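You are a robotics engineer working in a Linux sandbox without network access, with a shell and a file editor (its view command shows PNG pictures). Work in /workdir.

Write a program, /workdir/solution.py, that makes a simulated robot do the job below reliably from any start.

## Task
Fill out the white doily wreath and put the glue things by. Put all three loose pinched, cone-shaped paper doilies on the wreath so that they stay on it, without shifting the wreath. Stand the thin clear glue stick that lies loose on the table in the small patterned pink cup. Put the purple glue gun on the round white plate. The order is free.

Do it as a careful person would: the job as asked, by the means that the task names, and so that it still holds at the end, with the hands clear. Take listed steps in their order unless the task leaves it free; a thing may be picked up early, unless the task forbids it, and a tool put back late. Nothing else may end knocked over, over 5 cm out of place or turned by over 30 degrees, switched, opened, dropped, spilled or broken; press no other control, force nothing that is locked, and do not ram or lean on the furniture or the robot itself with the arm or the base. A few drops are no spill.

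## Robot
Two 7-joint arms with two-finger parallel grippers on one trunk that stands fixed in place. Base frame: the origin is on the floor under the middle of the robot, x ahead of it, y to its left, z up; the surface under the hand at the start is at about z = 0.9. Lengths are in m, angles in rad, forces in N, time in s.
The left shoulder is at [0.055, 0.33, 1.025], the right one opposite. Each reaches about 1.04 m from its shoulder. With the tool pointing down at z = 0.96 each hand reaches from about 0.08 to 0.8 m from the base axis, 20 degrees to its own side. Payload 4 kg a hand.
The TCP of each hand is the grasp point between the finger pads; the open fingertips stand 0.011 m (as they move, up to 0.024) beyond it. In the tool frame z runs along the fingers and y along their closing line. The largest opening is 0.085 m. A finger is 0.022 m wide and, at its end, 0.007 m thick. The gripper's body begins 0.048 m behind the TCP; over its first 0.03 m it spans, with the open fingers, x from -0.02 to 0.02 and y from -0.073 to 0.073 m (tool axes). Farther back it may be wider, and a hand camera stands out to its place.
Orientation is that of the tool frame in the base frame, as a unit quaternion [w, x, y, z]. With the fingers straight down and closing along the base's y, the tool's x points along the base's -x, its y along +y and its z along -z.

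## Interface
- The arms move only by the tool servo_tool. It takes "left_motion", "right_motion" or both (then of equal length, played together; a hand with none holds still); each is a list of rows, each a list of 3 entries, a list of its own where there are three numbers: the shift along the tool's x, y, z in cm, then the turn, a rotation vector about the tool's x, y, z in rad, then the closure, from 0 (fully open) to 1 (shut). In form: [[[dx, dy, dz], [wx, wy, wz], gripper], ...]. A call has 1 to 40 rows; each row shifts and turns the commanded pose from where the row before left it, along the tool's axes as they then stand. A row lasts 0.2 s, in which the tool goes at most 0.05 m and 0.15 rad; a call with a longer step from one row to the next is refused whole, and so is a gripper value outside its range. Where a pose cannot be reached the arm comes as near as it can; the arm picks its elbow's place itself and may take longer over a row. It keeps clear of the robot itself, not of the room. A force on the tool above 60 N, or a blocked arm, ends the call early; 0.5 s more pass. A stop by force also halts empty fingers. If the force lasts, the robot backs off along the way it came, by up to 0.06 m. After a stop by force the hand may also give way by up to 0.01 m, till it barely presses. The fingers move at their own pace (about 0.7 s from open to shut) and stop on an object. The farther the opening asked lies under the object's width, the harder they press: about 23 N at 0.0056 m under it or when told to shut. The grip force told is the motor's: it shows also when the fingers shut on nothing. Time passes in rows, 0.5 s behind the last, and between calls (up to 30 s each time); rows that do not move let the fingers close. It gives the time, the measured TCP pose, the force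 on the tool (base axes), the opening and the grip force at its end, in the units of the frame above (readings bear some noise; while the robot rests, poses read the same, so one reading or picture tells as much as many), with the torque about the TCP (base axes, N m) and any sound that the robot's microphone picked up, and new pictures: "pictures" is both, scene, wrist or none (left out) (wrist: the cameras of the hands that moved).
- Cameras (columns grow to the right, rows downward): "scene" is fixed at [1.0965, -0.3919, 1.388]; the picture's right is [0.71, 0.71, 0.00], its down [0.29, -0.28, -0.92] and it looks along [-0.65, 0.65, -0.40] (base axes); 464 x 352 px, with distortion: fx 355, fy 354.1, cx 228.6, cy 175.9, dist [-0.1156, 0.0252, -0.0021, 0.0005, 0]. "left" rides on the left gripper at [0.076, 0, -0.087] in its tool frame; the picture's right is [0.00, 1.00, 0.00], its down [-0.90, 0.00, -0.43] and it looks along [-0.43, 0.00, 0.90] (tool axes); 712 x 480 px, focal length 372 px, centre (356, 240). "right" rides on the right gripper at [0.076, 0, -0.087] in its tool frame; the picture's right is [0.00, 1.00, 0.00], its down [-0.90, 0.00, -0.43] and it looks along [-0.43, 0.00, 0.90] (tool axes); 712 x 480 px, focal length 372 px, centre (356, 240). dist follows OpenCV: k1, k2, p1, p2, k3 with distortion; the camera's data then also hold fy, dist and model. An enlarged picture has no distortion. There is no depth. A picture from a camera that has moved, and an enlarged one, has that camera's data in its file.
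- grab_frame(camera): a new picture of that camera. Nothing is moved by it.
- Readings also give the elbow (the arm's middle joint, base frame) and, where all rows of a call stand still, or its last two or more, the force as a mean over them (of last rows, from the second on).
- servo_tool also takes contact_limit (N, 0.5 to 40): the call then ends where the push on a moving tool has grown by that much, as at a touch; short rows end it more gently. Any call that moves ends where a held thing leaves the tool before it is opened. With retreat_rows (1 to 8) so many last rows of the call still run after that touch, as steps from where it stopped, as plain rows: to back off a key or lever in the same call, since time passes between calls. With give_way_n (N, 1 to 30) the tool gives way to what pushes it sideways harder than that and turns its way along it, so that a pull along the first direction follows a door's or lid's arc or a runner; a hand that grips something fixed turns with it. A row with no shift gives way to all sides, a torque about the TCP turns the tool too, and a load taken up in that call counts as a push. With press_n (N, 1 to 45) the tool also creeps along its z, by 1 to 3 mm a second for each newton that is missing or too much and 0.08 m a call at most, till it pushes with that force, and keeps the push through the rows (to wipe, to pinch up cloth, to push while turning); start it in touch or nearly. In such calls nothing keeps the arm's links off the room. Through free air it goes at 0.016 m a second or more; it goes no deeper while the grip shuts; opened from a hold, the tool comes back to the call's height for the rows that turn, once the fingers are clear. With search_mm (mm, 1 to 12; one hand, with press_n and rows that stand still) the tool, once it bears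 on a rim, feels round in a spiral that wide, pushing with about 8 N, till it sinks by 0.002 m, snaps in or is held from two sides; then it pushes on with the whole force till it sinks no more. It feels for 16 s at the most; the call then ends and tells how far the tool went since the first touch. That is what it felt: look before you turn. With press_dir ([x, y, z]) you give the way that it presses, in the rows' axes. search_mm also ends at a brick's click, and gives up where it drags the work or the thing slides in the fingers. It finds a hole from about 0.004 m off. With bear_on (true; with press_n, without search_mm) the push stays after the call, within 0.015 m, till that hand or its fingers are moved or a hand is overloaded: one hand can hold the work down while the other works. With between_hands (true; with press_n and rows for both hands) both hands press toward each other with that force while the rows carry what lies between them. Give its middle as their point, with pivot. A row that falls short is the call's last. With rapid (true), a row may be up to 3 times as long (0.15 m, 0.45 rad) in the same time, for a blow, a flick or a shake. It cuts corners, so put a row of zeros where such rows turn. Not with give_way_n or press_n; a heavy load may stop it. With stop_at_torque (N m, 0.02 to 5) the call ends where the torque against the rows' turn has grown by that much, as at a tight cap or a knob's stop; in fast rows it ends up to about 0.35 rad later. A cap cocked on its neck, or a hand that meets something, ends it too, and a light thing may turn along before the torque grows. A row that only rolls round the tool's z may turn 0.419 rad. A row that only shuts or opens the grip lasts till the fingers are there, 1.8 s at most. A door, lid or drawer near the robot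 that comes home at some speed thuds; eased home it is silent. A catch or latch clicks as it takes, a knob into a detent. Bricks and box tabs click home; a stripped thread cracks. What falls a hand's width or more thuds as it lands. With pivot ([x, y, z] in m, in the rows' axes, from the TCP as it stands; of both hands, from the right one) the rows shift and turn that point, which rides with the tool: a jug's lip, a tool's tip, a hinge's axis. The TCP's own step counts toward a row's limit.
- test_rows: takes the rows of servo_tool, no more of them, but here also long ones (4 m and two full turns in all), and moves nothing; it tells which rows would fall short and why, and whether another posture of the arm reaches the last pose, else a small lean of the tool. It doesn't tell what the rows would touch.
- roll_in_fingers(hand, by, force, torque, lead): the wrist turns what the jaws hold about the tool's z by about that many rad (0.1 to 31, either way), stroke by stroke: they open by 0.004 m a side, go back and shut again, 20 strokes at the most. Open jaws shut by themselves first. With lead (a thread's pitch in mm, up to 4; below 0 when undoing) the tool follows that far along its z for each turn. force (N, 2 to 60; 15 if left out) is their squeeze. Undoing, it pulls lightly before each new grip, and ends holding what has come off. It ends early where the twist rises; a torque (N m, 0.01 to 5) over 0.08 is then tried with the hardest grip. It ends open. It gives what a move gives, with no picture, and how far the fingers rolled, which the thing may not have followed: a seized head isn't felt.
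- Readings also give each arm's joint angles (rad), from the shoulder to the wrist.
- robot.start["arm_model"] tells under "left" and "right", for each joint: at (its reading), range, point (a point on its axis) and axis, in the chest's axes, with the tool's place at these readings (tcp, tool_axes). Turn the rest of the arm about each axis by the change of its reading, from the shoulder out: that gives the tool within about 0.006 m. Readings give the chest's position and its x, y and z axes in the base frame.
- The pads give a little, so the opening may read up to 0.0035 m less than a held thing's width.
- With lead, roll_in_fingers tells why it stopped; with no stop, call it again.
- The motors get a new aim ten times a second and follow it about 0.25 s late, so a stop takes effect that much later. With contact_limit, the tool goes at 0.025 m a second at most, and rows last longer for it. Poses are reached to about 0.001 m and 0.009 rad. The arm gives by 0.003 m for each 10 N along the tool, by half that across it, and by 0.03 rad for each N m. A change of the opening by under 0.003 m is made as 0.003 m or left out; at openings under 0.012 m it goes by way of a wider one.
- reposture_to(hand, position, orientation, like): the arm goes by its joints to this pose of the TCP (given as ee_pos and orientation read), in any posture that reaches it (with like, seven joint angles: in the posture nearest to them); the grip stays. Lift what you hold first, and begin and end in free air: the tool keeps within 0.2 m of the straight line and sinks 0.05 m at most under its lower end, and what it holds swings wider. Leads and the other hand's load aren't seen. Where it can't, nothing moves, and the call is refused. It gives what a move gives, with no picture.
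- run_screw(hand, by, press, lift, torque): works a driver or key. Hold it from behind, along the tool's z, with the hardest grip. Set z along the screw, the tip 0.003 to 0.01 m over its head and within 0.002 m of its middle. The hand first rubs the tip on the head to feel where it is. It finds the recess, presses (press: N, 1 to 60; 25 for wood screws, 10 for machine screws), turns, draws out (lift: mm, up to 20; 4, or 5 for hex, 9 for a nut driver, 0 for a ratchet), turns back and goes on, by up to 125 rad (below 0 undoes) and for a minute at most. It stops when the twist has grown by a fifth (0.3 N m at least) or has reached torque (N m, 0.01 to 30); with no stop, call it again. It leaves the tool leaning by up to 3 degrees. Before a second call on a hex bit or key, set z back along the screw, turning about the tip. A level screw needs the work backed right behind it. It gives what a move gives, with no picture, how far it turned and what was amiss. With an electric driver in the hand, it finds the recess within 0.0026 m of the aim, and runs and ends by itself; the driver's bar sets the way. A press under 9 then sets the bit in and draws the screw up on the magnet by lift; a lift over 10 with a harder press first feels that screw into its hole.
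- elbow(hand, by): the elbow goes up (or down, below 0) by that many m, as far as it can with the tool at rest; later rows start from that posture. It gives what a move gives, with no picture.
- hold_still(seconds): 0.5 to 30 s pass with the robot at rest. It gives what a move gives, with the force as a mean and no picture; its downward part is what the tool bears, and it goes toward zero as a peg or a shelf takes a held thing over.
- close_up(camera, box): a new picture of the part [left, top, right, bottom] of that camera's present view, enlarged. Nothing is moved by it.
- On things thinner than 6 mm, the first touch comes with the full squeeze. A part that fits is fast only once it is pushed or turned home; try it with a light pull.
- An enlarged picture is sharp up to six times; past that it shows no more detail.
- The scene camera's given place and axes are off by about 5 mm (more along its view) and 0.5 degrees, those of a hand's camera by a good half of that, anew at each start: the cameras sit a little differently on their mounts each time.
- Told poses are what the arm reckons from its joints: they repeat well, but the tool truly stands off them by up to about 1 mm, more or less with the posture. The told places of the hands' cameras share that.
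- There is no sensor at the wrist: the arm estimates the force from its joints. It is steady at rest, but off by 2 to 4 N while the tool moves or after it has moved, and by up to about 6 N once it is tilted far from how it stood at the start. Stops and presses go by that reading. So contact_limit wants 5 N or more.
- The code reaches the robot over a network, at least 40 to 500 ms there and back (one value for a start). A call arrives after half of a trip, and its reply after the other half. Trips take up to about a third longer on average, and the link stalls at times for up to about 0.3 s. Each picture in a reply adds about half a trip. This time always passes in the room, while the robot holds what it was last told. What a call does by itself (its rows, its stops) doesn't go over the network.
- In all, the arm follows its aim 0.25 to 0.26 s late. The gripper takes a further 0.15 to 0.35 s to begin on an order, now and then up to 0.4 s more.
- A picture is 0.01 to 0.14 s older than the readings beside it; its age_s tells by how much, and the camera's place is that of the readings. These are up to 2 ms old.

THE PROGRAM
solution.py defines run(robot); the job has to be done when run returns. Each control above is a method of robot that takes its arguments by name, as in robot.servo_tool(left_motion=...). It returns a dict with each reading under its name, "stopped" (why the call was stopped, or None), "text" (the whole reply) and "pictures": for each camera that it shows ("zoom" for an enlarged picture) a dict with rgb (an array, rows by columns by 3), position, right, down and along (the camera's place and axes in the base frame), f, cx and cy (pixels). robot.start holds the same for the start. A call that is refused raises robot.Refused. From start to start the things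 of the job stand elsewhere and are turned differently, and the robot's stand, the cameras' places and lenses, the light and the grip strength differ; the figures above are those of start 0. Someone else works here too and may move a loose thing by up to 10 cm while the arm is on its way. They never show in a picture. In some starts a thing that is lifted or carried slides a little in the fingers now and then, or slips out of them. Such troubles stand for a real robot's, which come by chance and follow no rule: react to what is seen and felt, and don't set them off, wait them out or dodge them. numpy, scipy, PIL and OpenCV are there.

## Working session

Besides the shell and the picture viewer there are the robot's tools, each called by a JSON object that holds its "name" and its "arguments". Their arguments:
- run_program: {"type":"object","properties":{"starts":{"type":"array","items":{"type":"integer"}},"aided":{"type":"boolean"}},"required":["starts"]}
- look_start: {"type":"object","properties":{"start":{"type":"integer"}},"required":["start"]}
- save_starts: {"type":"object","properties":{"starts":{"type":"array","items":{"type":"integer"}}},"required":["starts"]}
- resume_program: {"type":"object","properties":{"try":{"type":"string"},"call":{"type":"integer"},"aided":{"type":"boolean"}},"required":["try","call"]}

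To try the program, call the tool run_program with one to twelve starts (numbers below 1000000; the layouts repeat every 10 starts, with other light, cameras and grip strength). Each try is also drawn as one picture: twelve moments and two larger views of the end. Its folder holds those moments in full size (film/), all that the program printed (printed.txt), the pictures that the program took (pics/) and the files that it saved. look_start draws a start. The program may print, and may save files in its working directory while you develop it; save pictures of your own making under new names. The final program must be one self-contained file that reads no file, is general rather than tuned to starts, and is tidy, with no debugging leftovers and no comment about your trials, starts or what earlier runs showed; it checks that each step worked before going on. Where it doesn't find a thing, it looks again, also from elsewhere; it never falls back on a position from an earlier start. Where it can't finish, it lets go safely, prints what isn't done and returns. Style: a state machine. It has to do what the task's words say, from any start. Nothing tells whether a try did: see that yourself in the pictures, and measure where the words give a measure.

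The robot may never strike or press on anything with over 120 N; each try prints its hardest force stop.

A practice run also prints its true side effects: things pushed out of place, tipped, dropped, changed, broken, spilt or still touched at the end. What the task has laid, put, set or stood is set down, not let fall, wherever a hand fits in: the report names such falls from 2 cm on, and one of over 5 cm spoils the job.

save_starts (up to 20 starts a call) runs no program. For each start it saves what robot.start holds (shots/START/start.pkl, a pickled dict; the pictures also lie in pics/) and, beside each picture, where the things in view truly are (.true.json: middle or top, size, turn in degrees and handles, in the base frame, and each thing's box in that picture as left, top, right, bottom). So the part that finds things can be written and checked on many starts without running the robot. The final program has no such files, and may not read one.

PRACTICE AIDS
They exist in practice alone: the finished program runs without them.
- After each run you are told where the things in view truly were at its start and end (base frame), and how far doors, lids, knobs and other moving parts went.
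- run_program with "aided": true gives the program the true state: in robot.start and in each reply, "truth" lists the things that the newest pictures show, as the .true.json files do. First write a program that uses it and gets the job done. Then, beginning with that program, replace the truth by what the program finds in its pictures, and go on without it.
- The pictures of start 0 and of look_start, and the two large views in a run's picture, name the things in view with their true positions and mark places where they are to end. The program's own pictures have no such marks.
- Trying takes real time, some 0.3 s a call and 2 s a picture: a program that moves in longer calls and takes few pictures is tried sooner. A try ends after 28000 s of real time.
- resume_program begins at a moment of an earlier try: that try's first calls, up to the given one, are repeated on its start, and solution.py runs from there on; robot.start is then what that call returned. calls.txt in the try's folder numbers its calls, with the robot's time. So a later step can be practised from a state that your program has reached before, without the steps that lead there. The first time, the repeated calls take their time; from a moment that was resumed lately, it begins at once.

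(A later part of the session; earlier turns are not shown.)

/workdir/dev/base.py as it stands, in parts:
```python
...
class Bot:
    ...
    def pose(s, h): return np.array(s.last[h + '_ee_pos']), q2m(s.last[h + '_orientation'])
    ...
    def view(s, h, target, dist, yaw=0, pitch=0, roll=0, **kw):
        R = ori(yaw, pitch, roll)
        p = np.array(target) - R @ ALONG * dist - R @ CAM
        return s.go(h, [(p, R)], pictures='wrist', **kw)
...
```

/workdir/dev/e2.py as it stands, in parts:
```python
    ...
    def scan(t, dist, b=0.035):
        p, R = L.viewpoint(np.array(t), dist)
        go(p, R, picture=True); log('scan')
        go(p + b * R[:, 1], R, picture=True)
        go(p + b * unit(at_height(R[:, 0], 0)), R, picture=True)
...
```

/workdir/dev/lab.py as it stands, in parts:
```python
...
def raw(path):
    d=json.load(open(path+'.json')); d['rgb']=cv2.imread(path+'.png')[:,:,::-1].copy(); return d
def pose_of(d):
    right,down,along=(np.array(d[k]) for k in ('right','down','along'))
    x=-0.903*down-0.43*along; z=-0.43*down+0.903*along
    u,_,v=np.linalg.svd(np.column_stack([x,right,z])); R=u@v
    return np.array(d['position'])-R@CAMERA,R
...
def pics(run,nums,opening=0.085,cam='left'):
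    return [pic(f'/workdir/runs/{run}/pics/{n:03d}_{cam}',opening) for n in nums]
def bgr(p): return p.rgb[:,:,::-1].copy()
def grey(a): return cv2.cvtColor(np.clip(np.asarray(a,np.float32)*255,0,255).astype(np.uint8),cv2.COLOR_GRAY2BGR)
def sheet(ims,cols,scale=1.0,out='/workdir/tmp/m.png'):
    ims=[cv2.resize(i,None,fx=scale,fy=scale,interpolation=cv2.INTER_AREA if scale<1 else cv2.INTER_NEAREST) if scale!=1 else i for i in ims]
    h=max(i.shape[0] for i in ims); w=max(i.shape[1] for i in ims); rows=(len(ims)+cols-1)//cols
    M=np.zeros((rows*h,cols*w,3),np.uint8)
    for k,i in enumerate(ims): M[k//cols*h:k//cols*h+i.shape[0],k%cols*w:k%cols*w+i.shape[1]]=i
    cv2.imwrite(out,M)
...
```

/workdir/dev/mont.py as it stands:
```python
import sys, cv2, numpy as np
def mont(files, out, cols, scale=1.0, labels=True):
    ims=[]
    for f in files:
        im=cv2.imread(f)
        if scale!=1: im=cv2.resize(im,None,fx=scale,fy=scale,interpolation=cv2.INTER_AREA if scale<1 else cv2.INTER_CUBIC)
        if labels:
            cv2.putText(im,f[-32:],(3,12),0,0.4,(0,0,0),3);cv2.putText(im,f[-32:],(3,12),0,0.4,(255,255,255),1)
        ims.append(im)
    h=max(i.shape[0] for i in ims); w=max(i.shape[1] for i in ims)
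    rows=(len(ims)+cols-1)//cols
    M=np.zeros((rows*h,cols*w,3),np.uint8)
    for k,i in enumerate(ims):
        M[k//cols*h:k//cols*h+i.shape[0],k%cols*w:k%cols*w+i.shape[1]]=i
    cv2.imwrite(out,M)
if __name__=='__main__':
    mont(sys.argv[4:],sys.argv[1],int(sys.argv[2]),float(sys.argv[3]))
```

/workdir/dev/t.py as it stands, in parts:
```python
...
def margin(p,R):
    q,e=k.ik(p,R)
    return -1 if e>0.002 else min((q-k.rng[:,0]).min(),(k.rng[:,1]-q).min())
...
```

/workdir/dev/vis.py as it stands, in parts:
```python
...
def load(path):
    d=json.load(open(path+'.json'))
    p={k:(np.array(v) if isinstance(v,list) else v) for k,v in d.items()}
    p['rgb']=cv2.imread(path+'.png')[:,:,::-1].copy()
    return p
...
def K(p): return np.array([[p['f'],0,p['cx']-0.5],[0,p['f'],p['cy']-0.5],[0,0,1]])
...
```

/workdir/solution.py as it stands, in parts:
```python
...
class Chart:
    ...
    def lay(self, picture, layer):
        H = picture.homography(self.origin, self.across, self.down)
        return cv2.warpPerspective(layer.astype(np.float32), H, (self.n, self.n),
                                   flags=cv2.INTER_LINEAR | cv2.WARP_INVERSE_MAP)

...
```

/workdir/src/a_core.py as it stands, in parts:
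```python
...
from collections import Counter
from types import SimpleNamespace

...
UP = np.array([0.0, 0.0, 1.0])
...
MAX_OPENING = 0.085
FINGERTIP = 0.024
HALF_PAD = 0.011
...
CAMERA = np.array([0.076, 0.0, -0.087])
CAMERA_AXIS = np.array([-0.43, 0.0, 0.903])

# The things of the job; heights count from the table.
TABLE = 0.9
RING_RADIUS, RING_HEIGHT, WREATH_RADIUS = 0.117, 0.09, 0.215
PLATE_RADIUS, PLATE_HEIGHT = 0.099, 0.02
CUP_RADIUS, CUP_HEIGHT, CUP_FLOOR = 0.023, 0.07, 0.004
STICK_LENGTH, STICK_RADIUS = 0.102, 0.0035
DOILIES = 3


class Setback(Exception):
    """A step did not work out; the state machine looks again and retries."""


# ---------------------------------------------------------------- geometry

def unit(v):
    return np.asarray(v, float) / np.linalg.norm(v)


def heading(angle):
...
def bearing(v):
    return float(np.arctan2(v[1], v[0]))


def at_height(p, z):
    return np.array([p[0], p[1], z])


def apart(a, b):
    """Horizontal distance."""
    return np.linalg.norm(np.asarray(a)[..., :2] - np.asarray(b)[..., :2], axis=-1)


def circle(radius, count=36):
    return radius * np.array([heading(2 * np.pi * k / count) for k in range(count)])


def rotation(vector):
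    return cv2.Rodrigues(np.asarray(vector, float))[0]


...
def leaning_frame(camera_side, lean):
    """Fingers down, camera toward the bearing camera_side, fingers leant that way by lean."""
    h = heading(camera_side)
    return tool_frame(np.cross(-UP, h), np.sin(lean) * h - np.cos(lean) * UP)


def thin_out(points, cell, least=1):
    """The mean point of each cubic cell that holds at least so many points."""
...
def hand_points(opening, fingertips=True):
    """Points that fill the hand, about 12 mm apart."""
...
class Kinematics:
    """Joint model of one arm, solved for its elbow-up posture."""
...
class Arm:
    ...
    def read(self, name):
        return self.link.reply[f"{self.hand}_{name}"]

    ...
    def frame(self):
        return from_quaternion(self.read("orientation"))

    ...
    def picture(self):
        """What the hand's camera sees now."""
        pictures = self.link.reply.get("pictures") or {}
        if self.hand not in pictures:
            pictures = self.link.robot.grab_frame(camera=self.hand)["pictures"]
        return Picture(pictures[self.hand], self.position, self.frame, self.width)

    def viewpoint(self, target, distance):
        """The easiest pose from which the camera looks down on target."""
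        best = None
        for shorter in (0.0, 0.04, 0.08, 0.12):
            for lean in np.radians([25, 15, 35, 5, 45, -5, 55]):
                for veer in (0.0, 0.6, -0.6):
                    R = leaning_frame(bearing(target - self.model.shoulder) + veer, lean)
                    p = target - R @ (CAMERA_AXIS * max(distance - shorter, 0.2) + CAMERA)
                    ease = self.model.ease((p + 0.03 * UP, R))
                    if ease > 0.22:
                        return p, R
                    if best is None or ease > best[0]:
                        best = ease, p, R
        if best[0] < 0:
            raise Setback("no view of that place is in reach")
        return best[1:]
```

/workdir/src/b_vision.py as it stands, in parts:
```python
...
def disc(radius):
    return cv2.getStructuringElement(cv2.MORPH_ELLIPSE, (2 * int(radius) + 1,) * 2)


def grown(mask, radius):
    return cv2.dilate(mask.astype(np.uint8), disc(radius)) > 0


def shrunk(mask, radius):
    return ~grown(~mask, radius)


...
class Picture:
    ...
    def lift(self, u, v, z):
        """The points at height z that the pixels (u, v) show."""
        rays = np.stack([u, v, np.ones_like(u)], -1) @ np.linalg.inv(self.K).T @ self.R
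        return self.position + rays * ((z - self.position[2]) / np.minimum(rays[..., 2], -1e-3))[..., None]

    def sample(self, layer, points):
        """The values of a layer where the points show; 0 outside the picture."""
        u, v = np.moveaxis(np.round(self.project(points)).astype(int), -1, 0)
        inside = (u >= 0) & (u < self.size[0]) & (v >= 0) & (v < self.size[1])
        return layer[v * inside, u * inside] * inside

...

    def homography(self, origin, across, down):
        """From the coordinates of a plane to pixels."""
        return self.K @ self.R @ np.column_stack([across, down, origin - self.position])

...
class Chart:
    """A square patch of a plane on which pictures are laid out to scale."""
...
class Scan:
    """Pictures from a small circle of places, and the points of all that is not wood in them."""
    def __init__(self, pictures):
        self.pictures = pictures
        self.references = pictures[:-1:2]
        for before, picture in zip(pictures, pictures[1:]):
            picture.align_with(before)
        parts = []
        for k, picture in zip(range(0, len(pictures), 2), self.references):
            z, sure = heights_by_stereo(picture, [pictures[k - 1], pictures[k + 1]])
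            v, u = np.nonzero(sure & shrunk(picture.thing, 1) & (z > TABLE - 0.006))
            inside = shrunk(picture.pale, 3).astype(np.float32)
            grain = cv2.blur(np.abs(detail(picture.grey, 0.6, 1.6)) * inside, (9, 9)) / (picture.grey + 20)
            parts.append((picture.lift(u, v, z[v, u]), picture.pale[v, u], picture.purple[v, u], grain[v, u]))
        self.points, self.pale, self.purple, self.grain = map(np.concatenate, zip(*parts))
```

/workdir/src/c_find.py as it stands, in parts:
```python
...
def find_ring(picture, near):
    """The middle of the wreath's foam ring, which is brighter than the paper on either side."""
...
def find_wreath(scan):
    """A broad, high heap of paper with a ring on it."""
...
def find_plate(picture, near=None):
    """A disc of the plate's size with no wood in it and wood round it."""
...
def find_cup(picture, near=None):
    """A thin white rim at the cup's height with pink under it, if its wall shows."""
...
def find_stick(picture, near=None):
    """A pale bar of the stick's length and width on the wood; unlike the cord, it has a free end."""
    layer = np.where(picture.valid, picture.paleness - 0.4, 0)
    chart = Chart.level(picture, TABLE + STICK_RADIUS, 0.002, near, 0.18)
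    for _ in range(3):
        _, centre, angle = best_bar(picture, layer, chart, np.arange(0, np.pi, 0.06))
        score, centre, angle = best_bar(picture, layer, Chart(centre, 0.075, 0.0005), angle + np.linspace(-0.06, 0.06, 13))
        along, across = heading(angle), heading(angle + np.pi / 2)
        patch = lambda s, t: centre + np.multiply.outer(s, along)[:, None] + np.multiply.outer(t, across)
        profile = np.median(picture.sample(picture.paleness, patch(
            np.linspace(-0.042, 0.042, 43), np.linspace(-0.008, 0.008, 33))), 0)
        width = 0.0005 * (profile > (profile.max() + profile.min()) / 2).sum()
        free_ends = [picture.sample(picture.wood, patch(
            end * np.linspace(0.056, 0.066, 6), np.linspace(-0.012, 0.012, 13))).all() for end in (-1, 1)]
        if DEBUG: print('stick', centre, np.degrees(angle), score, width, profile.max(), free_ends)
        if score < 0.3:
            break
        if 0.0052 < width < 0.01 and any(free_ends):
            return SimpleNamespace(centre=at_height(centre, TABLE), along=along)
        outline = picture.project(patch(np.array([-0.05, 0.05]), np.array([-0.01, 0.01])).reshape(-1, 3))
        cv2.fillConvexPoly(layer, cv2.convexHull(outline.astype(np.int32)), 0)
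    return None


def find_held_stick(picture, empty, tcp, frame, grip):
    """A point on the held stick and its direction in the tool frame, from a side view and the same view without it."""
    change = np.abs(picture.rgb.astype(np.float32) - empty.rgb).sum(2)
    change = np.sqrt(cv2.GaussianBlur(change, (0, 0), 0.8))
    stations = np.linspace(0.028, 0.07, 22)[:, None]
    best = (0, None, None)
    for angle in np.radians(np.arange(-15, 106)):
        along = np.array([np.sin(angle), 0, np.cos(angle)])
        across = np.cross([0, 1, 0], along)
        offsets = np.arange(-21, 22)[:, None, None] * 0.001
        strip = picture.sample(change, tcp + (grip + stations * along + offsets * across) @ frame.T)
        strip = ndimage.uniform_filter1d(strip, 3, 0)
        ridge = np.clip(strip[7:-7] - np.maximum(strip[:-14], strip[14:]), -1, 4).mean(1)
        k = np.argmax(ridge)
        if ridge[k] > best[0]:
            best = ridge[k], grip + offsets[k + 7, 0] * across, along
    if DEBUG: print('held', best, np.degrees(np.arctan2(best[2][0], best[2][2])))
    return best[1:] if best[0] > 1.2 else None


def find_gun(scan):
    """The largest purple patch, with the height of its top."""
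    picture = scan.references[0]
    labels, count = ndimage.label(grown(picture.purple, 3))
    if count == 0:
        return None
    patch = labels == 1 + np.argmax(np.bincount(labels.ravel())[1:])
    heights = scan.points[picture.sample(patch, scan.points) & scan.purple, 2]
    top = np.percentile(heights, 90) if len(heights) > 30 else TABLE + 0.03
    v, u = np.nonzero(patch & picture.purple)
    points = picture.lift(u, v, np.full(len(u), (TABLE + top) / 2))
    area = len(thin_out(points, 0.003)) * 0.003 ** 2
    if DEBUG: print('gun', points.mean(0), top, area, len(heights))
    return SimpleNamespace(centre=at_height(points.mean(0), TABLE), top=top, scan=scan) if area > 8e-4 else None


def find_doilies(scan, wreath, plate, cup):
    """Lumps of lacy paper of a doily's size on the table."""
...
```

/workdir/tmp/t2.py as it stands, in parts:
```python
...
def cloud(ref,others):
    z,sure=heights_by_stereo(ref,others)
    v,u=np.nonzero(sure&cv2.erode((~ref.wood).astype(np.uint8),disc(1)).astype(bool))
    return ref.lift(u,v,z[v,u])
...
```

View /workdir/tmp/m.png

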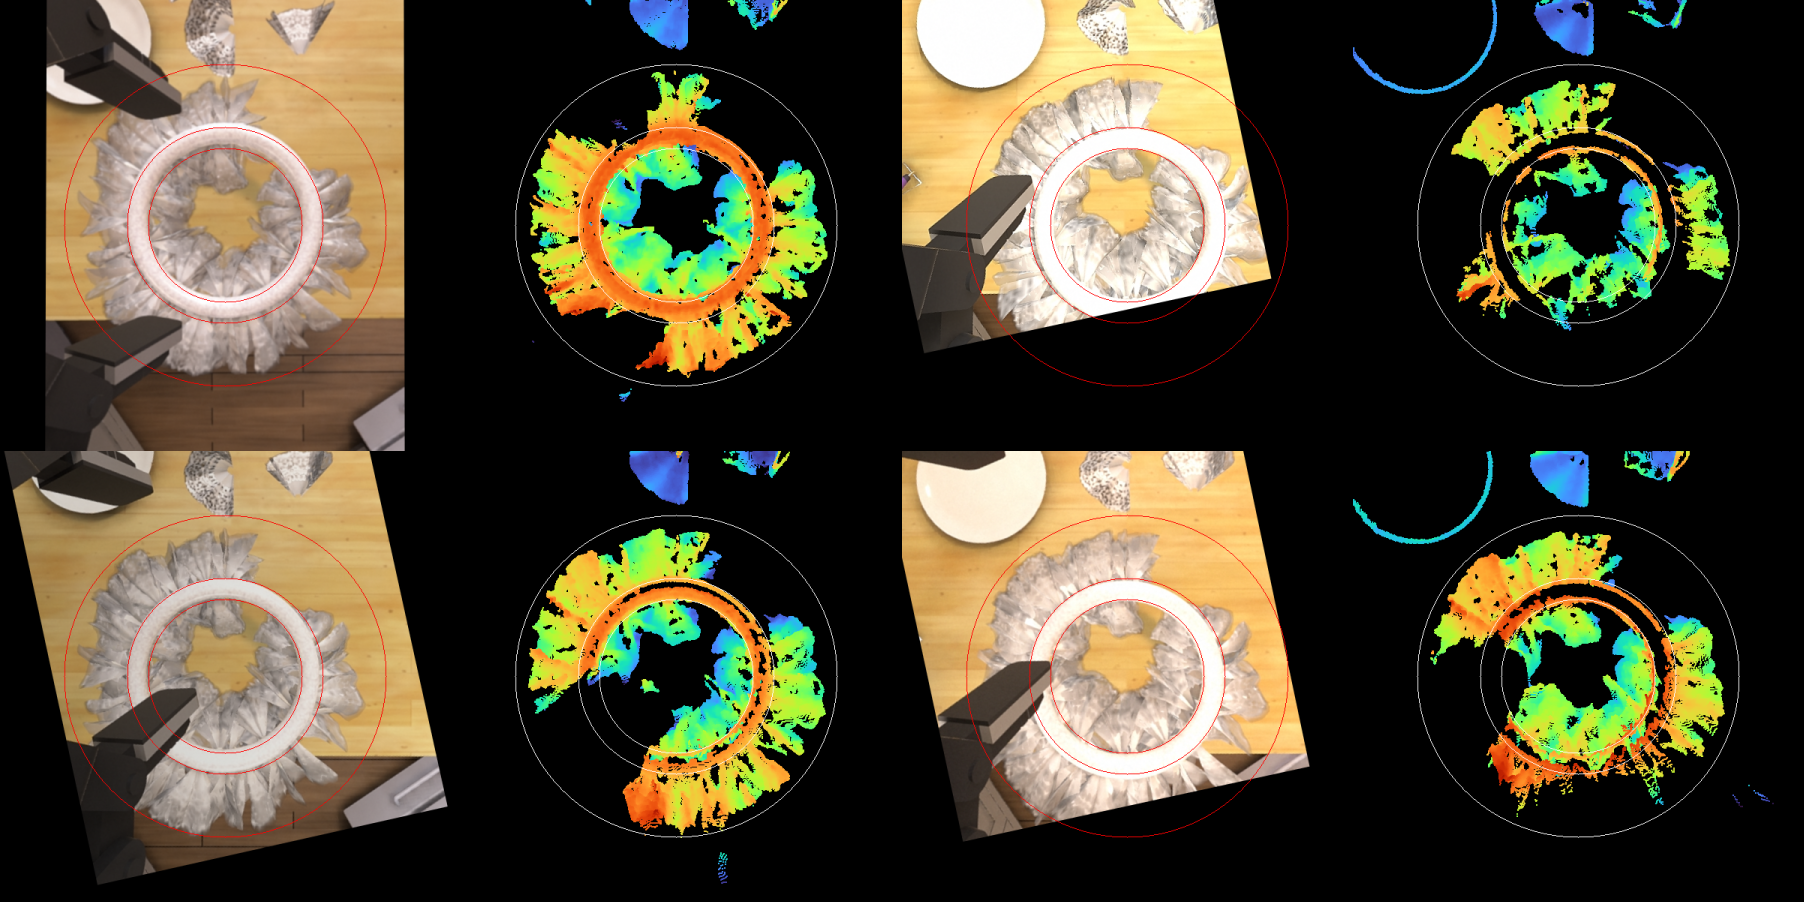

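```bash
cd /workdir; cat > tmp/t6.py <<'EOF'
exec(open('/workdir/dev/lab.py').read())
DEBUG=True; ims=[]
for run,bg,r,l in (('006_start9',35,40,39),('006_start1',34,38,37),('006_start3',35,39,38)):
    E,P=pics(run,(bg,r),cam='right'); p,R=pose_of(raw(f'runs/{run}/pics/{l:03d}_left'))
    print(p, R[:,2], E.position-P.position)
    ch=Chart(p+R@[0.01,0,0.04],0.1,0.0005,R[:,0],R[:,2])
    ch3=lambda Q:np.dstack([ch.lay(Q,Q.rgb[...,k]) for k in (2,1,0)]).astype(np.uint8)
    a,b=ch3(P),ch3(E); d=grey(np.sqrt(np.abs(a.astype(float)-b).sum(2))/20)
    g=np.array([-0.0085,0.0215])
    for q in (g,g+0.087*0.707,np.array([-0.011,0.024]),np.array([0.011,0.024])): cv2.circle(a,tuple(((q-[0.01,0.04])/0.0005+200).astype(int)),2,(0,0,255),-1)
    ims+=[bgr(P)[60:461,150:551],a,b,d]
sheet(ims,4,1)
EOF
python3 tmp/t6.py
```

```text
[0.3041 0.1475 1.0865] [-0.5821 -0.4095 -0.7024] [ 0.0003  0.     -0.0001]
[ 0.1842 -0.0495  1.085 ] [-0.5775 -0.4037 -0.7096] [0.     0.0002 0.0001]
[0.2662 0.0971 1.0858] [-0.5788 -0.4032 -0.7088] [0.0001 0.0003 0.    ]
```

View /workdir/tmp/m.png

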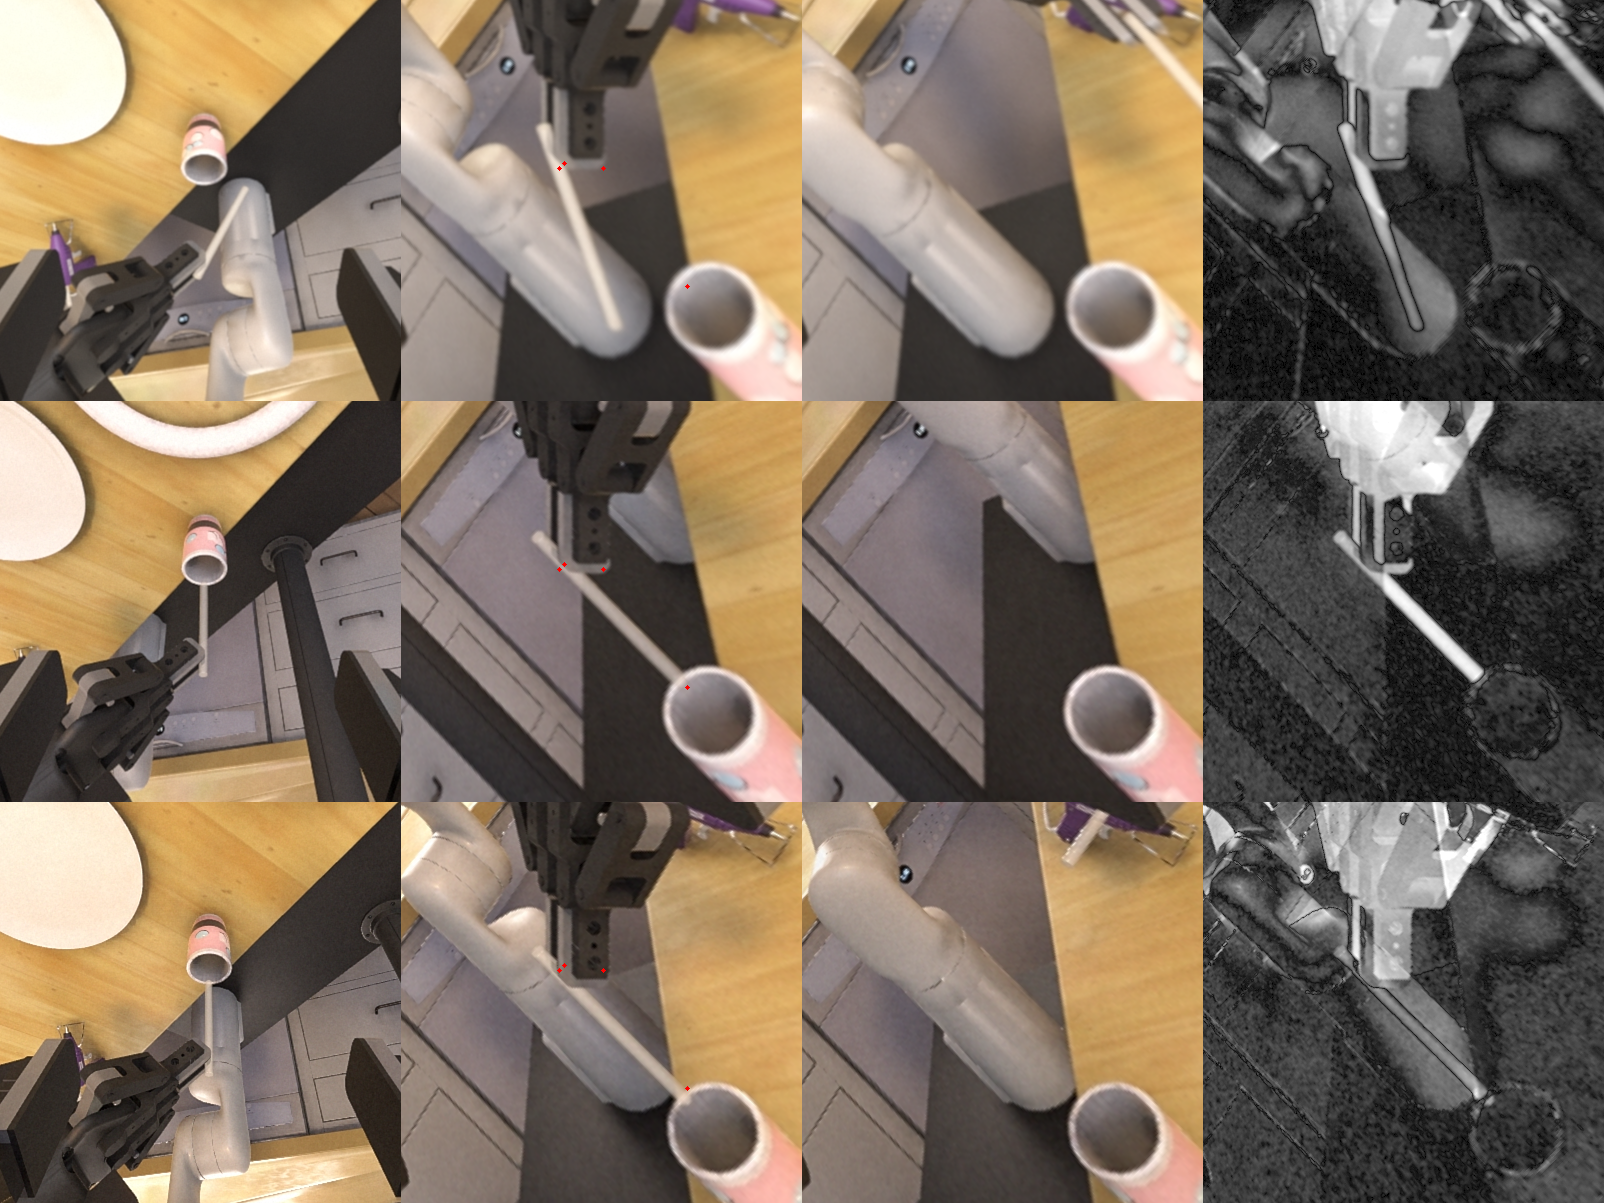

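```bash
cd /workdir; python3 - <<'EOF'
s=open('src/c_find.py').read()
i=s.index('def find_held_stick'); j=s.index('def find_gun')
s=s[:i]+'''def find_held_stick(picture, tcp, frame, grip):
    """A point on the held stick and its direction, in the tool frame, from a side view."""
    colours = cv2.split(cv2.GaussianBlur(picture.rgb.astype(np.float32), (0, 0), 1.0))
    stations = np.linspace(0.024, 0.072, 25)[:, None]
    offsets = np.arange(-17, 18)[:, None, None] * 0.001
    best = (0, None, None)
    for angle in np.radians(np.arange(-10, 101)):
        along = np.array([np.sin(angle), 0, np.cos(angle)])
        across = np.cross([0, 1, 0], along)
        points = tcp + (grip + stations * along + offsets * across) @ frame.T
        strip = ndimage.uniform_filter1d(np.dstack([picture.sample(c, points) for c in colours]), 3, 0)
        middle, left, right = strip[6:-6], strip[:-12], strip[12:]
        agree = ((middle - left) * (middle - right)).sum(2)
        agree *= np.where((2 * middle - left - right)[..., 2] > 0, 1, 0.25)
        ridge = np.sqrt(np.sqrt(np.clip(agree, 0, 3600))).mean(1)
        k = np.argmax(ridge)
        if ridge[k] > best[0]:
            best = ridge[k], grip + offsets[k + 6, 0] * across, along
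    if DEBUG: print('held', best, np.degrees(np.arctan2(best[2][0], best[2][2])))
    return best[1:] if best[0] > 4.5 else None


'''+s[j:]
s=s.replace("0.0052 < width < 0.01 and","0.0052 < width < 0.0092 and")
open('src/c_find.py','w').write(s)
EOF
cat > tmp/t6.py <<'EOF'
exec(open('/workdir/dev/lab.py').read())
DEBUG=True; ims=[]
for run,bg,r,l in (('006_start9',35,40,39),('006_start1',34,38,37),('006_start3',35,39,38)):
    E,P=pics(run,(bg,r),cam='right'); p,R=pose_of(raw(f'runs/{run}/pics/{l:03d}_left'))
    find_held_stick(P,p,R,np.array([-0.0085,0,0.0215])); print('   empty:',end='')
    find_held_stick(E,p,R,np.array([-0.0085,0,0.0215]))
EOF
python3 tmp/t6.py
```

```text
held (np.float32(7.745967), array([-0.0085,  0.    ,  0.0215]), array([0.2756, 0.    , 0.9613])) 16.0
   empty:held (np.float32(3.291784), array([-0.0149,  0.    ,  0.0279]), array([0.7071, 0.    , 0.7071])) 45.0
held (np.float32(7.745967), array([-0.0038,  0.    ,  0.0178]), array([0.6157, 0.    , 0.788 ])) 38.0
   empty:held (np.float32(2.761961), array([-0.0095,  0.    ,  0.0216]), array([0.1219, 0.    , 0.9925])) 7.0
held (np.float32(7.745967), array([-0.0085,  0.    ,  0.0215]), array([0.6428, 0.    , 0.766 ])) 40.0
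   empty:held (np.float32(3.512846), array([-0.0168,  0.    ,  0.0287]), array([0.6561, 0.    , 0.7547])) 41.0
```

```bash
cd /workdir; sed -i 's/ridge = np.sqrt(np.sqrt(np.clip(agree, 0, 3600))).mean(1)/ridge = (np.maximum(agree, 0) ** 0.25).mean(1)/; s/if best\[0\] > 4.5 else/if best[0] > 5 else/' src/c_find.py; python3 tmp/t6.py
```

```text
held (np.float32(10.811372), array([-0.0104,  0.    ,  0.0221]), array([0.309 , 0.    , 0.9511])) 18.0
   empty:held (np.float32(3.291784), array([-0.0149,  0.    ,  0.0279]), array([0.7071, 0.    , 0.7071])) 45.0
held (np.float32(14.0739975), array([-0.0085,  0.    ,  0.0215]), array([0.7071, 0.    , 0.7071])) 45.0
   empty:held (np.float32(2.856437), array([-0.0095,  0.    ,  0.0216]), array([0.1219, 0.    , 0.9925])) 7.0
held (np.float32(10.961849), array([-0.0113,  0.    ,  0.0243]), array([0.7071, 0.    , 0.7071])) 45.0
   empty:held (np.float32(3.512846), array([-0.0168,  0.    ,  0.0287]), array([0.6561, 0.    , 0.7547])) 41.0
```

```bash
cd /workdir; python3 - <<'EOF'
s=open('src/b_vision.py').read()
s=s.replace('''    def homography(self, origin''','''    def still_shows(self, mask, points, tolerance):
        """Whether nearly all of the points that are in view lie on the mask or close by it."""
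        reach = tolerance * self.K[0, 0] / np.linalg.norm(points.mean(0) - self.position)
        gap = cv2.distanceTransform((~mask).astype(np.uint8), cv2.DIST_L2, 3)
        share = self.share(self.valid & (gap < reach), points)
        if DEBUG: print('   still', share)
        return share is None or share > 0.82

    def homography(self, origin''',1)
s=s.replace('''        self.points, self.pale, self.purple, self.grain = map(np.concatenate, zip(*parts))
''','''        parts = [np.concatenate(part) for part in zip(*parts)]
        real = self.not_seen_through(parts[0])
        self.points, self.pale, self.purple, self.grain = (part[real] for part in parts)

    def not_seen_through(self, points):
        return ~np.any([picture.sample(shrunk(picture.wood, 2), points) for picture in self.pictures], 0)
''')
open('src/b_vision.py','w').write(s)
s=open('src/c_find.py').read()
s=s.replace('''    heights = scan.points[picture.sample(patch, scan.points) & scan.purple, 2]
    top = np.percentile(heights, 90) if len(heights) > 30 else TABLE + 0.03
    v, u = np.nonzero(patch & picture.purple)
    points = picture.lift(u, v, np.full(len(u), (TABLE + top) / 2))
    area = len(thin_out(points, 0.003)) * 0.003 ** 2
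    if DEBUG: print('gun', points.mean(0), top, area, len(heights))
    return SimpleNamespace(centre=at_height(points.mean(0), TABLE), top=top, scan=scan) if area > 8e-4 else None
''','''    points = thin_out(scan.points[picture.sample(patch, scan.points) & scan.purple], 0.002)
    if len(points) < 20:
        return None
    top = np.percentile(points[:, 2], 90)
    v, u = np.nonzero(patch & picture.purple)
    outline = thin_out(picture.lift(u, v, np.full(len(u), (TABLE + top) / 2)), 0.003)
    if DEBUG: print('gun', outline.mean(0), top, len(outline), len(points))
    if len(outline) < 90:
        return None
    return SimpleNamespace(centre=at_height(outline.mean(0), TABLE), outline=outline, points=points, top=top,
                           pictures=scan.pictures)
''')
open('src/c_find.py','w').write(s)
s=open('src/a_core.py').read()
s=s.replace('''CAMERA_AXIS = np.array([-0.43, 0.0, 0.903])
''','''CAMERA_AXIS = np.array([-0.43, 0.0, 0.903])
SIGHT = np.array([-0.27, 0.0, 0.963])  # through the middle of what the fingers leave in view
''')
s=s.replace("for lean in np.radians([25, 15, 35, 5, 45, -5, 55]):","for lean in np.radians([15, 25, 5, 35, 45, -5, 55]):")
s=s.replace("p = target - R @ (CAMERA_AXIS * max(distance - shorter, 0.2) + CAMERA)\n                    ease = self.model.ease((p + 0.03 * UP, R))","p = target - R @ (SIGHT * max(distance - shorter, 0.28) + CAMERA)\n                    ease = self.model.ease(*[(p + aside, R) for aside in circle(0.04, 4)])")
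open('src/a_core.py','w').write(s)
EOF
cat > src/d_plan.py <<'EOF'


# ---------------------------------------------------------------- what is known of the table

def filled_ring(centre, inner, outer, height):
    x, y = np.mgrid[-outer:outer:0.003, -outer:outer:0.003].reshape(2, -1)
    keep = (np.hypot(x, y) >= inner) & (np.hypot(x, y) <= outer)
    return at_height(centre, TABLE + height) + np.column_stack([x, y, 0 * x])[keep]


def line(a, b, gap=0.01):
    return np.linspace(a, b, int(np.linalg.norm(b - a) / gap) + 2)


class Relief:
    """The heights of the things on the table, widened by a margin."""
    CELL, CORNER, SHAPE = 0.003, np.array([-0.3, -0.9]), np.array([540, 600])

    def __init__(self, points, margin=0.006):
        points = points[points[:, 2] > TABLE + 0.011]
        self.grid = np.zeros(self.SHAPE, np.float32)
        np.maximum.at(self.grid, self.index(points), points[:, 2])
        self.grid = cv2.dilate(self.grid, disc(round(margin / self.CELL)))

    def index(self, points):
        cells = np.clip(((points[..., :2] - self.CORNER) / self.CELL).astype(int), 0, self.SHAPE - 1)
        return cells[..., 0], cells[..., 1]

    def under(self, points):
        return self.grid[self.index(points)]

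    def clashes(self, points):
        return int((points[..., 2] < self.under(points) + 0.004).sum())

    def top_along(self, a, b, radius):
        """The highest thing, or the table, within radius of a straight way."""
        around = np.vstack([circle(r) for r in np.arange(0, radius + 0.005, 0.01)])
        return max(TABLE, float(self.under(line(a, b)[:, None] + around).max()))


class World:
    """The newest sightings of the things, and points on all that stands on the table."""

    def __init__(self):
        self.sightings = {name: [] for name in ("wreath", "plate", "cup", "stick", "gun", "doily")}
        self.cloud = np.empty((0, 3))

    def place(self, name):
        return self.sightings[name][0].centre if self.sightings[name] else None

    def absorb(self, scan):
        """Take in a scan, and tell what it shows by name."""
        self.cloud = thin_out(np.vstack([self.cloud[scan.not_seen_through(self.cloud)],
                                         thin_out(scan.points, 0.003, 2)]), 0.003)
        picture = scan.references[0]
        found = {"wreath": find_wreath(scan), "plate": find_plate(picture), "cup": find_cup(picture),
                 "stick": find_stick(picture), "gun": find_gun(scan)}
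        found = {name: [thing] if thing else [] for name, thing in found.items()}
        self.sightings.update({name: things for name, things in found.items() if things})
        found["doily"] = find_doilies(scan, *map(self.place, ("wreath", "plate", "cup")))
        self.sightings["doily"] = found["doily"] + [
            old for old in self.sightings["doily"]
            if not picture.sample(picture.wood, old.centre)
            and all(apart(old.centre, new.centre) > 0.06 for new in found["doily"])]
        return found

    def forget(self, name, place):
        self.sightings[name] = [thing for thing in self.sightings[name] if apart(thing.centre, place) > 0.01]

    def relief(self, without=None, margin=0.006):
        """Plain white things give few points, so their shapes are filled in.  without: points to leave out."""
        shapes = [self.cloud]
        for name, shape in (("plate", (0, PLATE_RADIUS, PLATE_HEIGHT)), ("cup", (0, CUP_RADIUS, CUP_HEIGHT)),
                            ("wreath", (RING_RADIUS - 0.012, RING_RADIUS + 0.012, RING_HEIGHT))):
            if self.sightings[name]:
                shapes.append(filled_ring(self.place(name), *shape))
        if without is not None:
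            shapes[0] = self.cloud[cKDTree(without[:, :2]).query(self.cloud[:, :2])[0] > 0.015]
        return Relief(np.vstack(shapes), margin)


# ---------------------------------------------------------------- planning grasps

def slanted_grasp(model, relief, centre, along):
    """The easiest grasp at an end of the lying stick, leant so that it can then be stood up; or None."""
    grasps = []
    for outward in (along, -along):
        R = leaning_frame(bearing(outward), SLANT)
        p = centre - (STICK_LENGTH / 2 - STICK_BUTT) * outward - R @ PAD_CORNER
        ease = model.ease((p, R), (p + 0.12 * UP, R))
        if ease > 0.15 and not relief.clashes(p + hand_points(STICK_OPENING) @ R.T):
            grasps.append((ease, p, R))
    ends = centre + np.outer([-1, 1], along) * STICK_LENGTH / 2
    if not grasps or relief.clashes(line(*ends, 0.004)):
        return None
    return max(grasps, key=lambda grasp: grasp[0])


def plan_turning(model, relief, stick, picture):
    """A grasp from above, and a free place to which the stick can be turned for a slanted grasp."""
    grasps = []
    for forward in (stick.along, -stick.along):
        R = leaning_frame(bearing(forward), 0.0)
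        if model.ease((stick.centre + FINGERTIP * UP, R), (stick.centre + 0.12 * UP, R)) < 0.1:
            continue
        for opening in (STICK_OPENING, 0.018):
            hand = hand_points(opening) @ R.T
            for offset in np.linspace(-0.048, 0.048, 13):
                p = stick.centre + offset * forward + FINGERTIP * UP
                cramped = sum(relief.clashes(p + hand + aside * R[:, 1]) for aside in (-0.003, 0, 0.003))
                grasps.append((cramped + abs(offset) / 0.04 + (opening < STICK_OPENING), p, R, opening))
    grasps.sort(key=lambda grasp: grasp[0])
    body = line(-stick.along * STICK_LENGTH / 2, stick.along * STICK_LENGTH / 2, 0.004)
    room = filled_ring(np.zeros(3), 0, STICK_LENGTH / 2 + 0.012, 0)[::7] * [1, 1, 0]
    shifts = sorted(np.mgrid[-0.15:0.151:0.015, -0.15:0.151:0.015, 0:1].reshape(3, -1).T, key=np.linalg.norm)
    for shift in shifts:
        centre = stick.centre + shift
        on_table = picture.share(picture.top, centre + circle(STICK_LENGTH / 2 + 0.025)) or 0
        if on_table < 0.9 or relief.clashes(centre + room):
            continue
        rubs = [relief.clashes(point + body) for point in line(stick.centre, centre, 0.005)]
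        if np.diff(rubs).max() > 0:
            continue
        for _, p, R, opening in grasps[:12]:
            turns = []
            for angle in np.radians(np.arange(-90, 91, 15)):
                spin = rotation(angle * UP)
                end = centre + spin @ (p - stick.centre), spin @ R
                later = slanted_grasp(model, relief, centre, spin @ stick.along)
                if later:
                    turns.append((min(later[0], model.ease(end), 0.3) - 0.01 * abs(angle), end))
            if turns and max(turn[0] for turn in turns) > 0.2:
                return (p, R), opening, (p + shift, R), max(turns, key=lambda turn: turn[0])[1]
            if not turns:
                break
    raise Setback("there is no room to turn the stick")


def plan_standing(model, relief, cup, grip, along, sides):
    """The easiest pose in which the held stick stands on the cup's floor, and the bearing of its camera side."""
    tip, best = grip + (STICK_LENGTH - STICK_BUTT) * along, (0.03, None)
    for tilt in np.radians([0, 8, -8]):
        for side in sides:
            R = leaning_frame(side, tilt - np.arctan2(along[0], along[2]))
            p = cup + (CUP_FLOOR + 0.002) * UP - R @ tip
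            ease = model.ease((p, R), (p + OVER_CUP, R)) - abs(tilt)
            if ease > best[0] and not relief.clashes(p + hand_points(0.022, fingertips=False) @ R.T):
                best = ease, (p, R, side)
    if best[1] is None:
        raise Setback("the stick cannot be stood in the cup as it is held")
    return best[1]


def side_view(model, target, side):
    """The easiest pose from which a camera sees the plane through target with that bearing."""
    poses = []
    for angle in np.radians([90, -90, 70, -70, 110, -110]):
        for lean in np.radians([-20, -10]):
            R = leaning_frame(side + angle, lean)
            p = target - R @ (CAMERA + 0.37 * CAMERA_AXIS)
            poses.append((min(model.ease((p, R)), 0.2) + 0.1 * abs(np.sin(angle)) - 0.1 * lean, p, R))
    return max(poses, key=lambda pose: pose[0])[1:]


def pinches(doily):
    """Ways to take the doily's upper edge between the pads, best first, as (position, frame, opening)."""
    points = doily.points
    points = points[cKDTree(points).query_ball_point(points, 0.007, return_length=True) > 7]
    top = points[:, 2].max()
    crest = points[(points[:, 2] > Relief(points).under(points) - 0.005) & (points[:, 2] > 0.45 * TABLE + 0.55 * top)]
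    seeds = thin_out(crest, 0.011)
    points = points[points[:, 2] > seeds[:, 2].min() - BITE - 0.012].astype(np.float32)
    offsets = points - seeds[:, None].astype(np.float32)
    tilts, ranked = np.radians([0, 15, -15, 30, -30, 45, -45]), []
    for azimuth, roll, lean in product(np.radians(np.arange(0, 180, 15)), tilts[:5], tilts):
        R = leaning_frame(azimuth, lean) @ rotation([roll, 0, 0])
        x, y, z = np.moveaxis(offsets @ R.astype(np.float32), -1, 0)
        strip = np.abs(x) < HALF_PAD + 0.002
        edge = np.where(strip & (np.abs(y) < 0.012), z, 0).min(1)
        for opening, cost in ((0.042, 0), (0.08, 4)):
            floor = TABLE + 0.004 + HALF_PAD * abs(R[2, 0]) + (opening / 2 + 0.008) * abs(R[2, 1])
            tip = np.minimum(edge + BITE, (floor - seeds[:, 2]) / R[2, 2])
            between = strip & (z < tip[:, None]) & (np.abs(y) < opening / 2 + 0.014)
            count = np.maximum(between.sum(1), 1)
            mean = lambda a: (a * between).sum(1) / count
            middle = mean(y)
            off = np.abs(y - middle[:, None])
            in_the_way = (strip & (z < tip[:, None] + 0.003) & (off > opening / 2 - 0.006)
                          & (off < opening / 2 + 0.014)).sum(1)
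            p = seeds + np.outer(middle, R[:, 1]) + np.outer(tip - FINGERTIP, R[:, 2])
            score = (3 * np.minimum(count / 110, 1) - np.sqrt(mean(off ** 2)) / 0.002 - np.abs(mean(x)) / 0.003
                     - 0.4 * in_the_way - (edge + BITE - tip) / 0.006 - apart(p, doily.centre) / 0.025
                     - 2.5 * (roll ** 2 + lean ** 2) - cost)
            ranked += [(score[k], p[k], R, opening) for k in np.argsort(-score)[:3]]
    ranked.sort(key=lambda pinch: -pinch[0])
    for score, p, R, opening in ranked[:700]:
        if DEBUG: doily.score = score
        yield p, R, opening
        yield p, R * [-1, -1, 1], opening


def wreath_spots(relief, wreath, taken, source):
    """Places on the ring for the next doily, best first: well supported, and leaving room for the rest."""
    spots = wreath + circle(LAYING_RADIUS)
    footprint = filled_ring(np.zeros(3), 0, 0.06, 0)
    worth = np.array([(relief.under(spot + footprint) > TABLE + 0.045).mean() - 0.6 * apart(spot, source)
                      for spot in spots])
    free = [k for k in np.argsort(-worth) if all(apart(spots[k], other) > SPACING for other in taken)]
    roomy = [group for group in combinations(free, max(DOILIES - len(taken), 1))
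             if all(apart(spots[a], spots[b]) > SPACING for a, b in combinations(group, 2))]
    group = max(roomy, key=lambda group: worth[list(group)].sum(), default=[])
    if DEBUG: print('   worth', np.round(worth, 2), group)
    return spots[sorted(group, key=lambda k: -apart(spots[k], source)) + free[:8]]


def plan_doily(model, relief, doily, spots):
    """A pinch, and the pose in which the doily so held rests on one of the spots."""
    hands = {}
    for p, R, opening in pinches(doily):
        hand = hands.setdefault(opening, hand_points(opening, fingertips=False)) @ R.T
        if model.ease((p, R), (p - STANDOFF * R[:, 2], R), (p + 0.12 * UP, R)) < 0.12 or relief.clashes(p + hand):
            continue
        for spot, angle in product(spots, np.radians([0, 25, -25, 50, -50, 80, -80])):
            spin = rotation(angle * UP)
            p1, R1 = spot + spin @ (p - doily.centre) + RING_HEIGHT * UP, spin @ R
            if (not relief.clashes(p1 + hand @ spin.T - 0.008 * UP)
                    and model.ease((p1, R1), (p1 - 0.08 * R1[:, 2], R1)) > 0.12):
                return (p, R), opening, (p1, R1), spot
    raise Setback("no pinch on the doily is in reach")


def gun_grasps(gun):
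    """Grasps from above across a part of the body with even sides and no trigger by it, best first."""
    chart = Chart(at_height(gun.centre, gun.top - 0.015), 0.11, 0.001)
    bodies = [ndimage.binary_fill_holes(shrunk(grown(picture.purple, 5), 5)) for picture in gun.pictures]
    rows, ranked = np.arange(chart.n)[:, None], []
    for angle in np.radians(np.arange(0, 180, 3)):
        turned = chart.turned(angle)
        body = np.mean([turned.lay(*pair) for pair in zip(gun.pictures, bodies)], 0) > 0.6
        other = np.min([turned.lay(picture, picture.pale) for picture in gun.pictures], 0) > 0.5
        low, high = body.argmax(0), chart.n - 1 - body[::-1].argmax(0)
        beside = (other & ~grown(body, 3) & (rows > low - 15) & (rows < high + 15)).sum(0)
        for column in range(12, chart.n - 12, 3):
            pad = slice(column - 12, column + 13)
            width = (high[pad].max() - low[pad].min()) * chart.cell
            if width < 0.055:
                middle = (low[pad] + high[pad]) / 2
                p = turned.points((high[pad].max() + low[pad].min()) / 2, column)
                cost = (apart(p, gun.centre) / 0.01 + middle.std() / 0.5 + (high[pad] - low[pad]).std() / 3
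                        + width / 0.005 + min(beside[pad].sum() / 15, 8))
                ranked.append((cost, at_height(p, max(gun.top - 0.018, TABLE + FINGERTIP + 0.002)), angle, width))
    for _, p, angle, width in sorted(ranked, key=lambda grasp: grasp[0])[:150]:
        for opening in (min(width + 0.034, MAX_OPENING), width + 0.018):
            yield p, [leaning_frame(side, 0.0) for side in (angle, angle + np.pi)], opening


def plan_gun(model, relief, gun, plate):
    """A grasp, and the pose in which the gun so held rests on the middle of the plate."""
    for p, frames, opening in gun_grasps(gun):
        hand = hand_points(opening)
        for angle, R in product(np.radians([0, 25, -25, 50, -50]), frames):
            spin = rotation(angle * UP)
            p1, R1 = plate + spin @ (p - gun.centre) + PLATE_FLOOR * UP, spin @ R
            if (not relief.clashes(p + 0.018 * UP * (p[2] < TABLE + 0.04) + hand @ R.T)
                    and model.ease((p, R), (p + 0.1 * UP, R), (p1, R1), (p1 + 0.1 * UP, R1)) > 0.15):
                return (p, R), opening, (p1, R1)
    raise Setback("no grasp on the gun is in reach")
EOF
python3 - <<'EOF'
s=open('/workdir/src/a_core.py').read()
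s=s.replace("from types import","from itertools import combinations, product\nfrom types import")
s=s.replace("PLATE_RADIUS, PLATE_HEIGHT = 0.099, 0.02","PLATE_RADIUS, PLATE_HEIGHT, PLATE_FLOOR = 0.099, 0.02, 0.006")
s=s.replace('''DOILIES = 3
''','''DOILIES = 3

# How they are handled.
SLANT = np.radians(45)  # lean of the fingers against the stick
PAD_CORNER = np.array([-HALF_PAD, 0.0, FINGERTIP])
STICK_BUTT = 0.015  # length of stick behind the pad's corner
STICK_OPENING = 0.03
OVER_CUP = (CUP_HEIGHT + 0.018) * UP
BITE = 0.033  # depth of paper between the pads
STANDOFF = 0.055
LAYING_RADIUS, SPACING = 0.125, 0.11
DEBUG = False
''')
open('/workdir/src/a_core.py','w').write(s)
EOF
cat > tmp/t7.py <<'EOF'
exec(open('/workdir/dev/lab.py').read())
DEBUG=True
for run,n,c in (('006_start9',60,(0.48,0.16)),('006_start1',58,(0.384,0.01)),('006_start3',59,(0.43,0.11))):
    find_plate(pics(run,[n],0.024)[0],np.array(c))
for n in (14,32,50): find_ring(pics('005_start0',[n],0.002)[0],np.array((0.593,0.341)))
for n in (5,11,23,30,41,47): find_ring(pics('005_start0',[n],0.002)[0],np.array((0.65,-0.1)))
import pickle
st=pickle.load(open('shots/0/start.pkl','rb')); model=Kinematics(st,'left')
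for run,s in (('006_start9',(51,53,54)),('006_start1',(49,51,52)),('006_start3',(50,52,53)),('006_start3',(64,65,67))):
    sc=Scan(pics(run,s)); g=find_gun(sc); t=time.time(); p,F,o=next(gun_grasps(g)); print(p,np.degrees(bearing(F[0][:,0])),o,time.time()-t)
EOF
python3 tmp/t7.py; P=runs/005_start0/pics; python3 dev/mont.py tmp/m.png 3 0.7 $P/014_left.png $P/032_left.png $P/050_left.png $P/005_left.png $P/023_left.png $P/041_left.png runs/006_start9/pics/060_left.png runs/006_start9/pics/055_left.png $P/059_left.png
```

```text
plate [0.486 0.163 0.92 ] 0.9507550001144409
plate [0.384 0.01  0.92 ] 0.9569575190544128
plate [0.43 0.11 0.92] 0.8145534992218018
ring [0.596 0.326 0.98 ] 0.17460638284683228
ring [0.593 0.338 0.98 ] 0.23429840803146362
ring [0.587 0.332 0.98 ] 0.22415220737457275
ring [0.503 0.011 0.98 ] 0.06286507844924927
ring [ 0.779 -0.037  0.98 ] 0.04338407516479492
ring [0.575 0.095 0.98 ] 0.062236130237579346
ring [ 0.566 -0.088  0.98 ] 0.04882633686065674
ring [0.659 0.14  0.98 ] 0.04817652702331543
ring [ 0.491 -0.019  0.98 ] 0.03753399848937988
gun [0.3255 0.436  0.9401] 0.9801228709947072 240 454
[0.327  0.4346 0.9621] 138.0 0.054000000000000006 0.17972135543823242
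gun [0.2235 0.3289 0.9395] 0.9789218494190427 234 462
[0.2251 0.3276 0.9609] 141.0 0.054000000000000006 0.177809476852417
gun [0.2707 0.3813 0.9411] 0.9822998287055007 235 486
[0.2722 0.38   0.9643] 138.0 0.054000000000000006 0.17773652076721191
gun [0.4237 0.1164 0.9427] 0.9853382220063291 233 585
[0.4252 0.115  0.9673] 138.0 0.054000000000000006 0.18010163307189941
```

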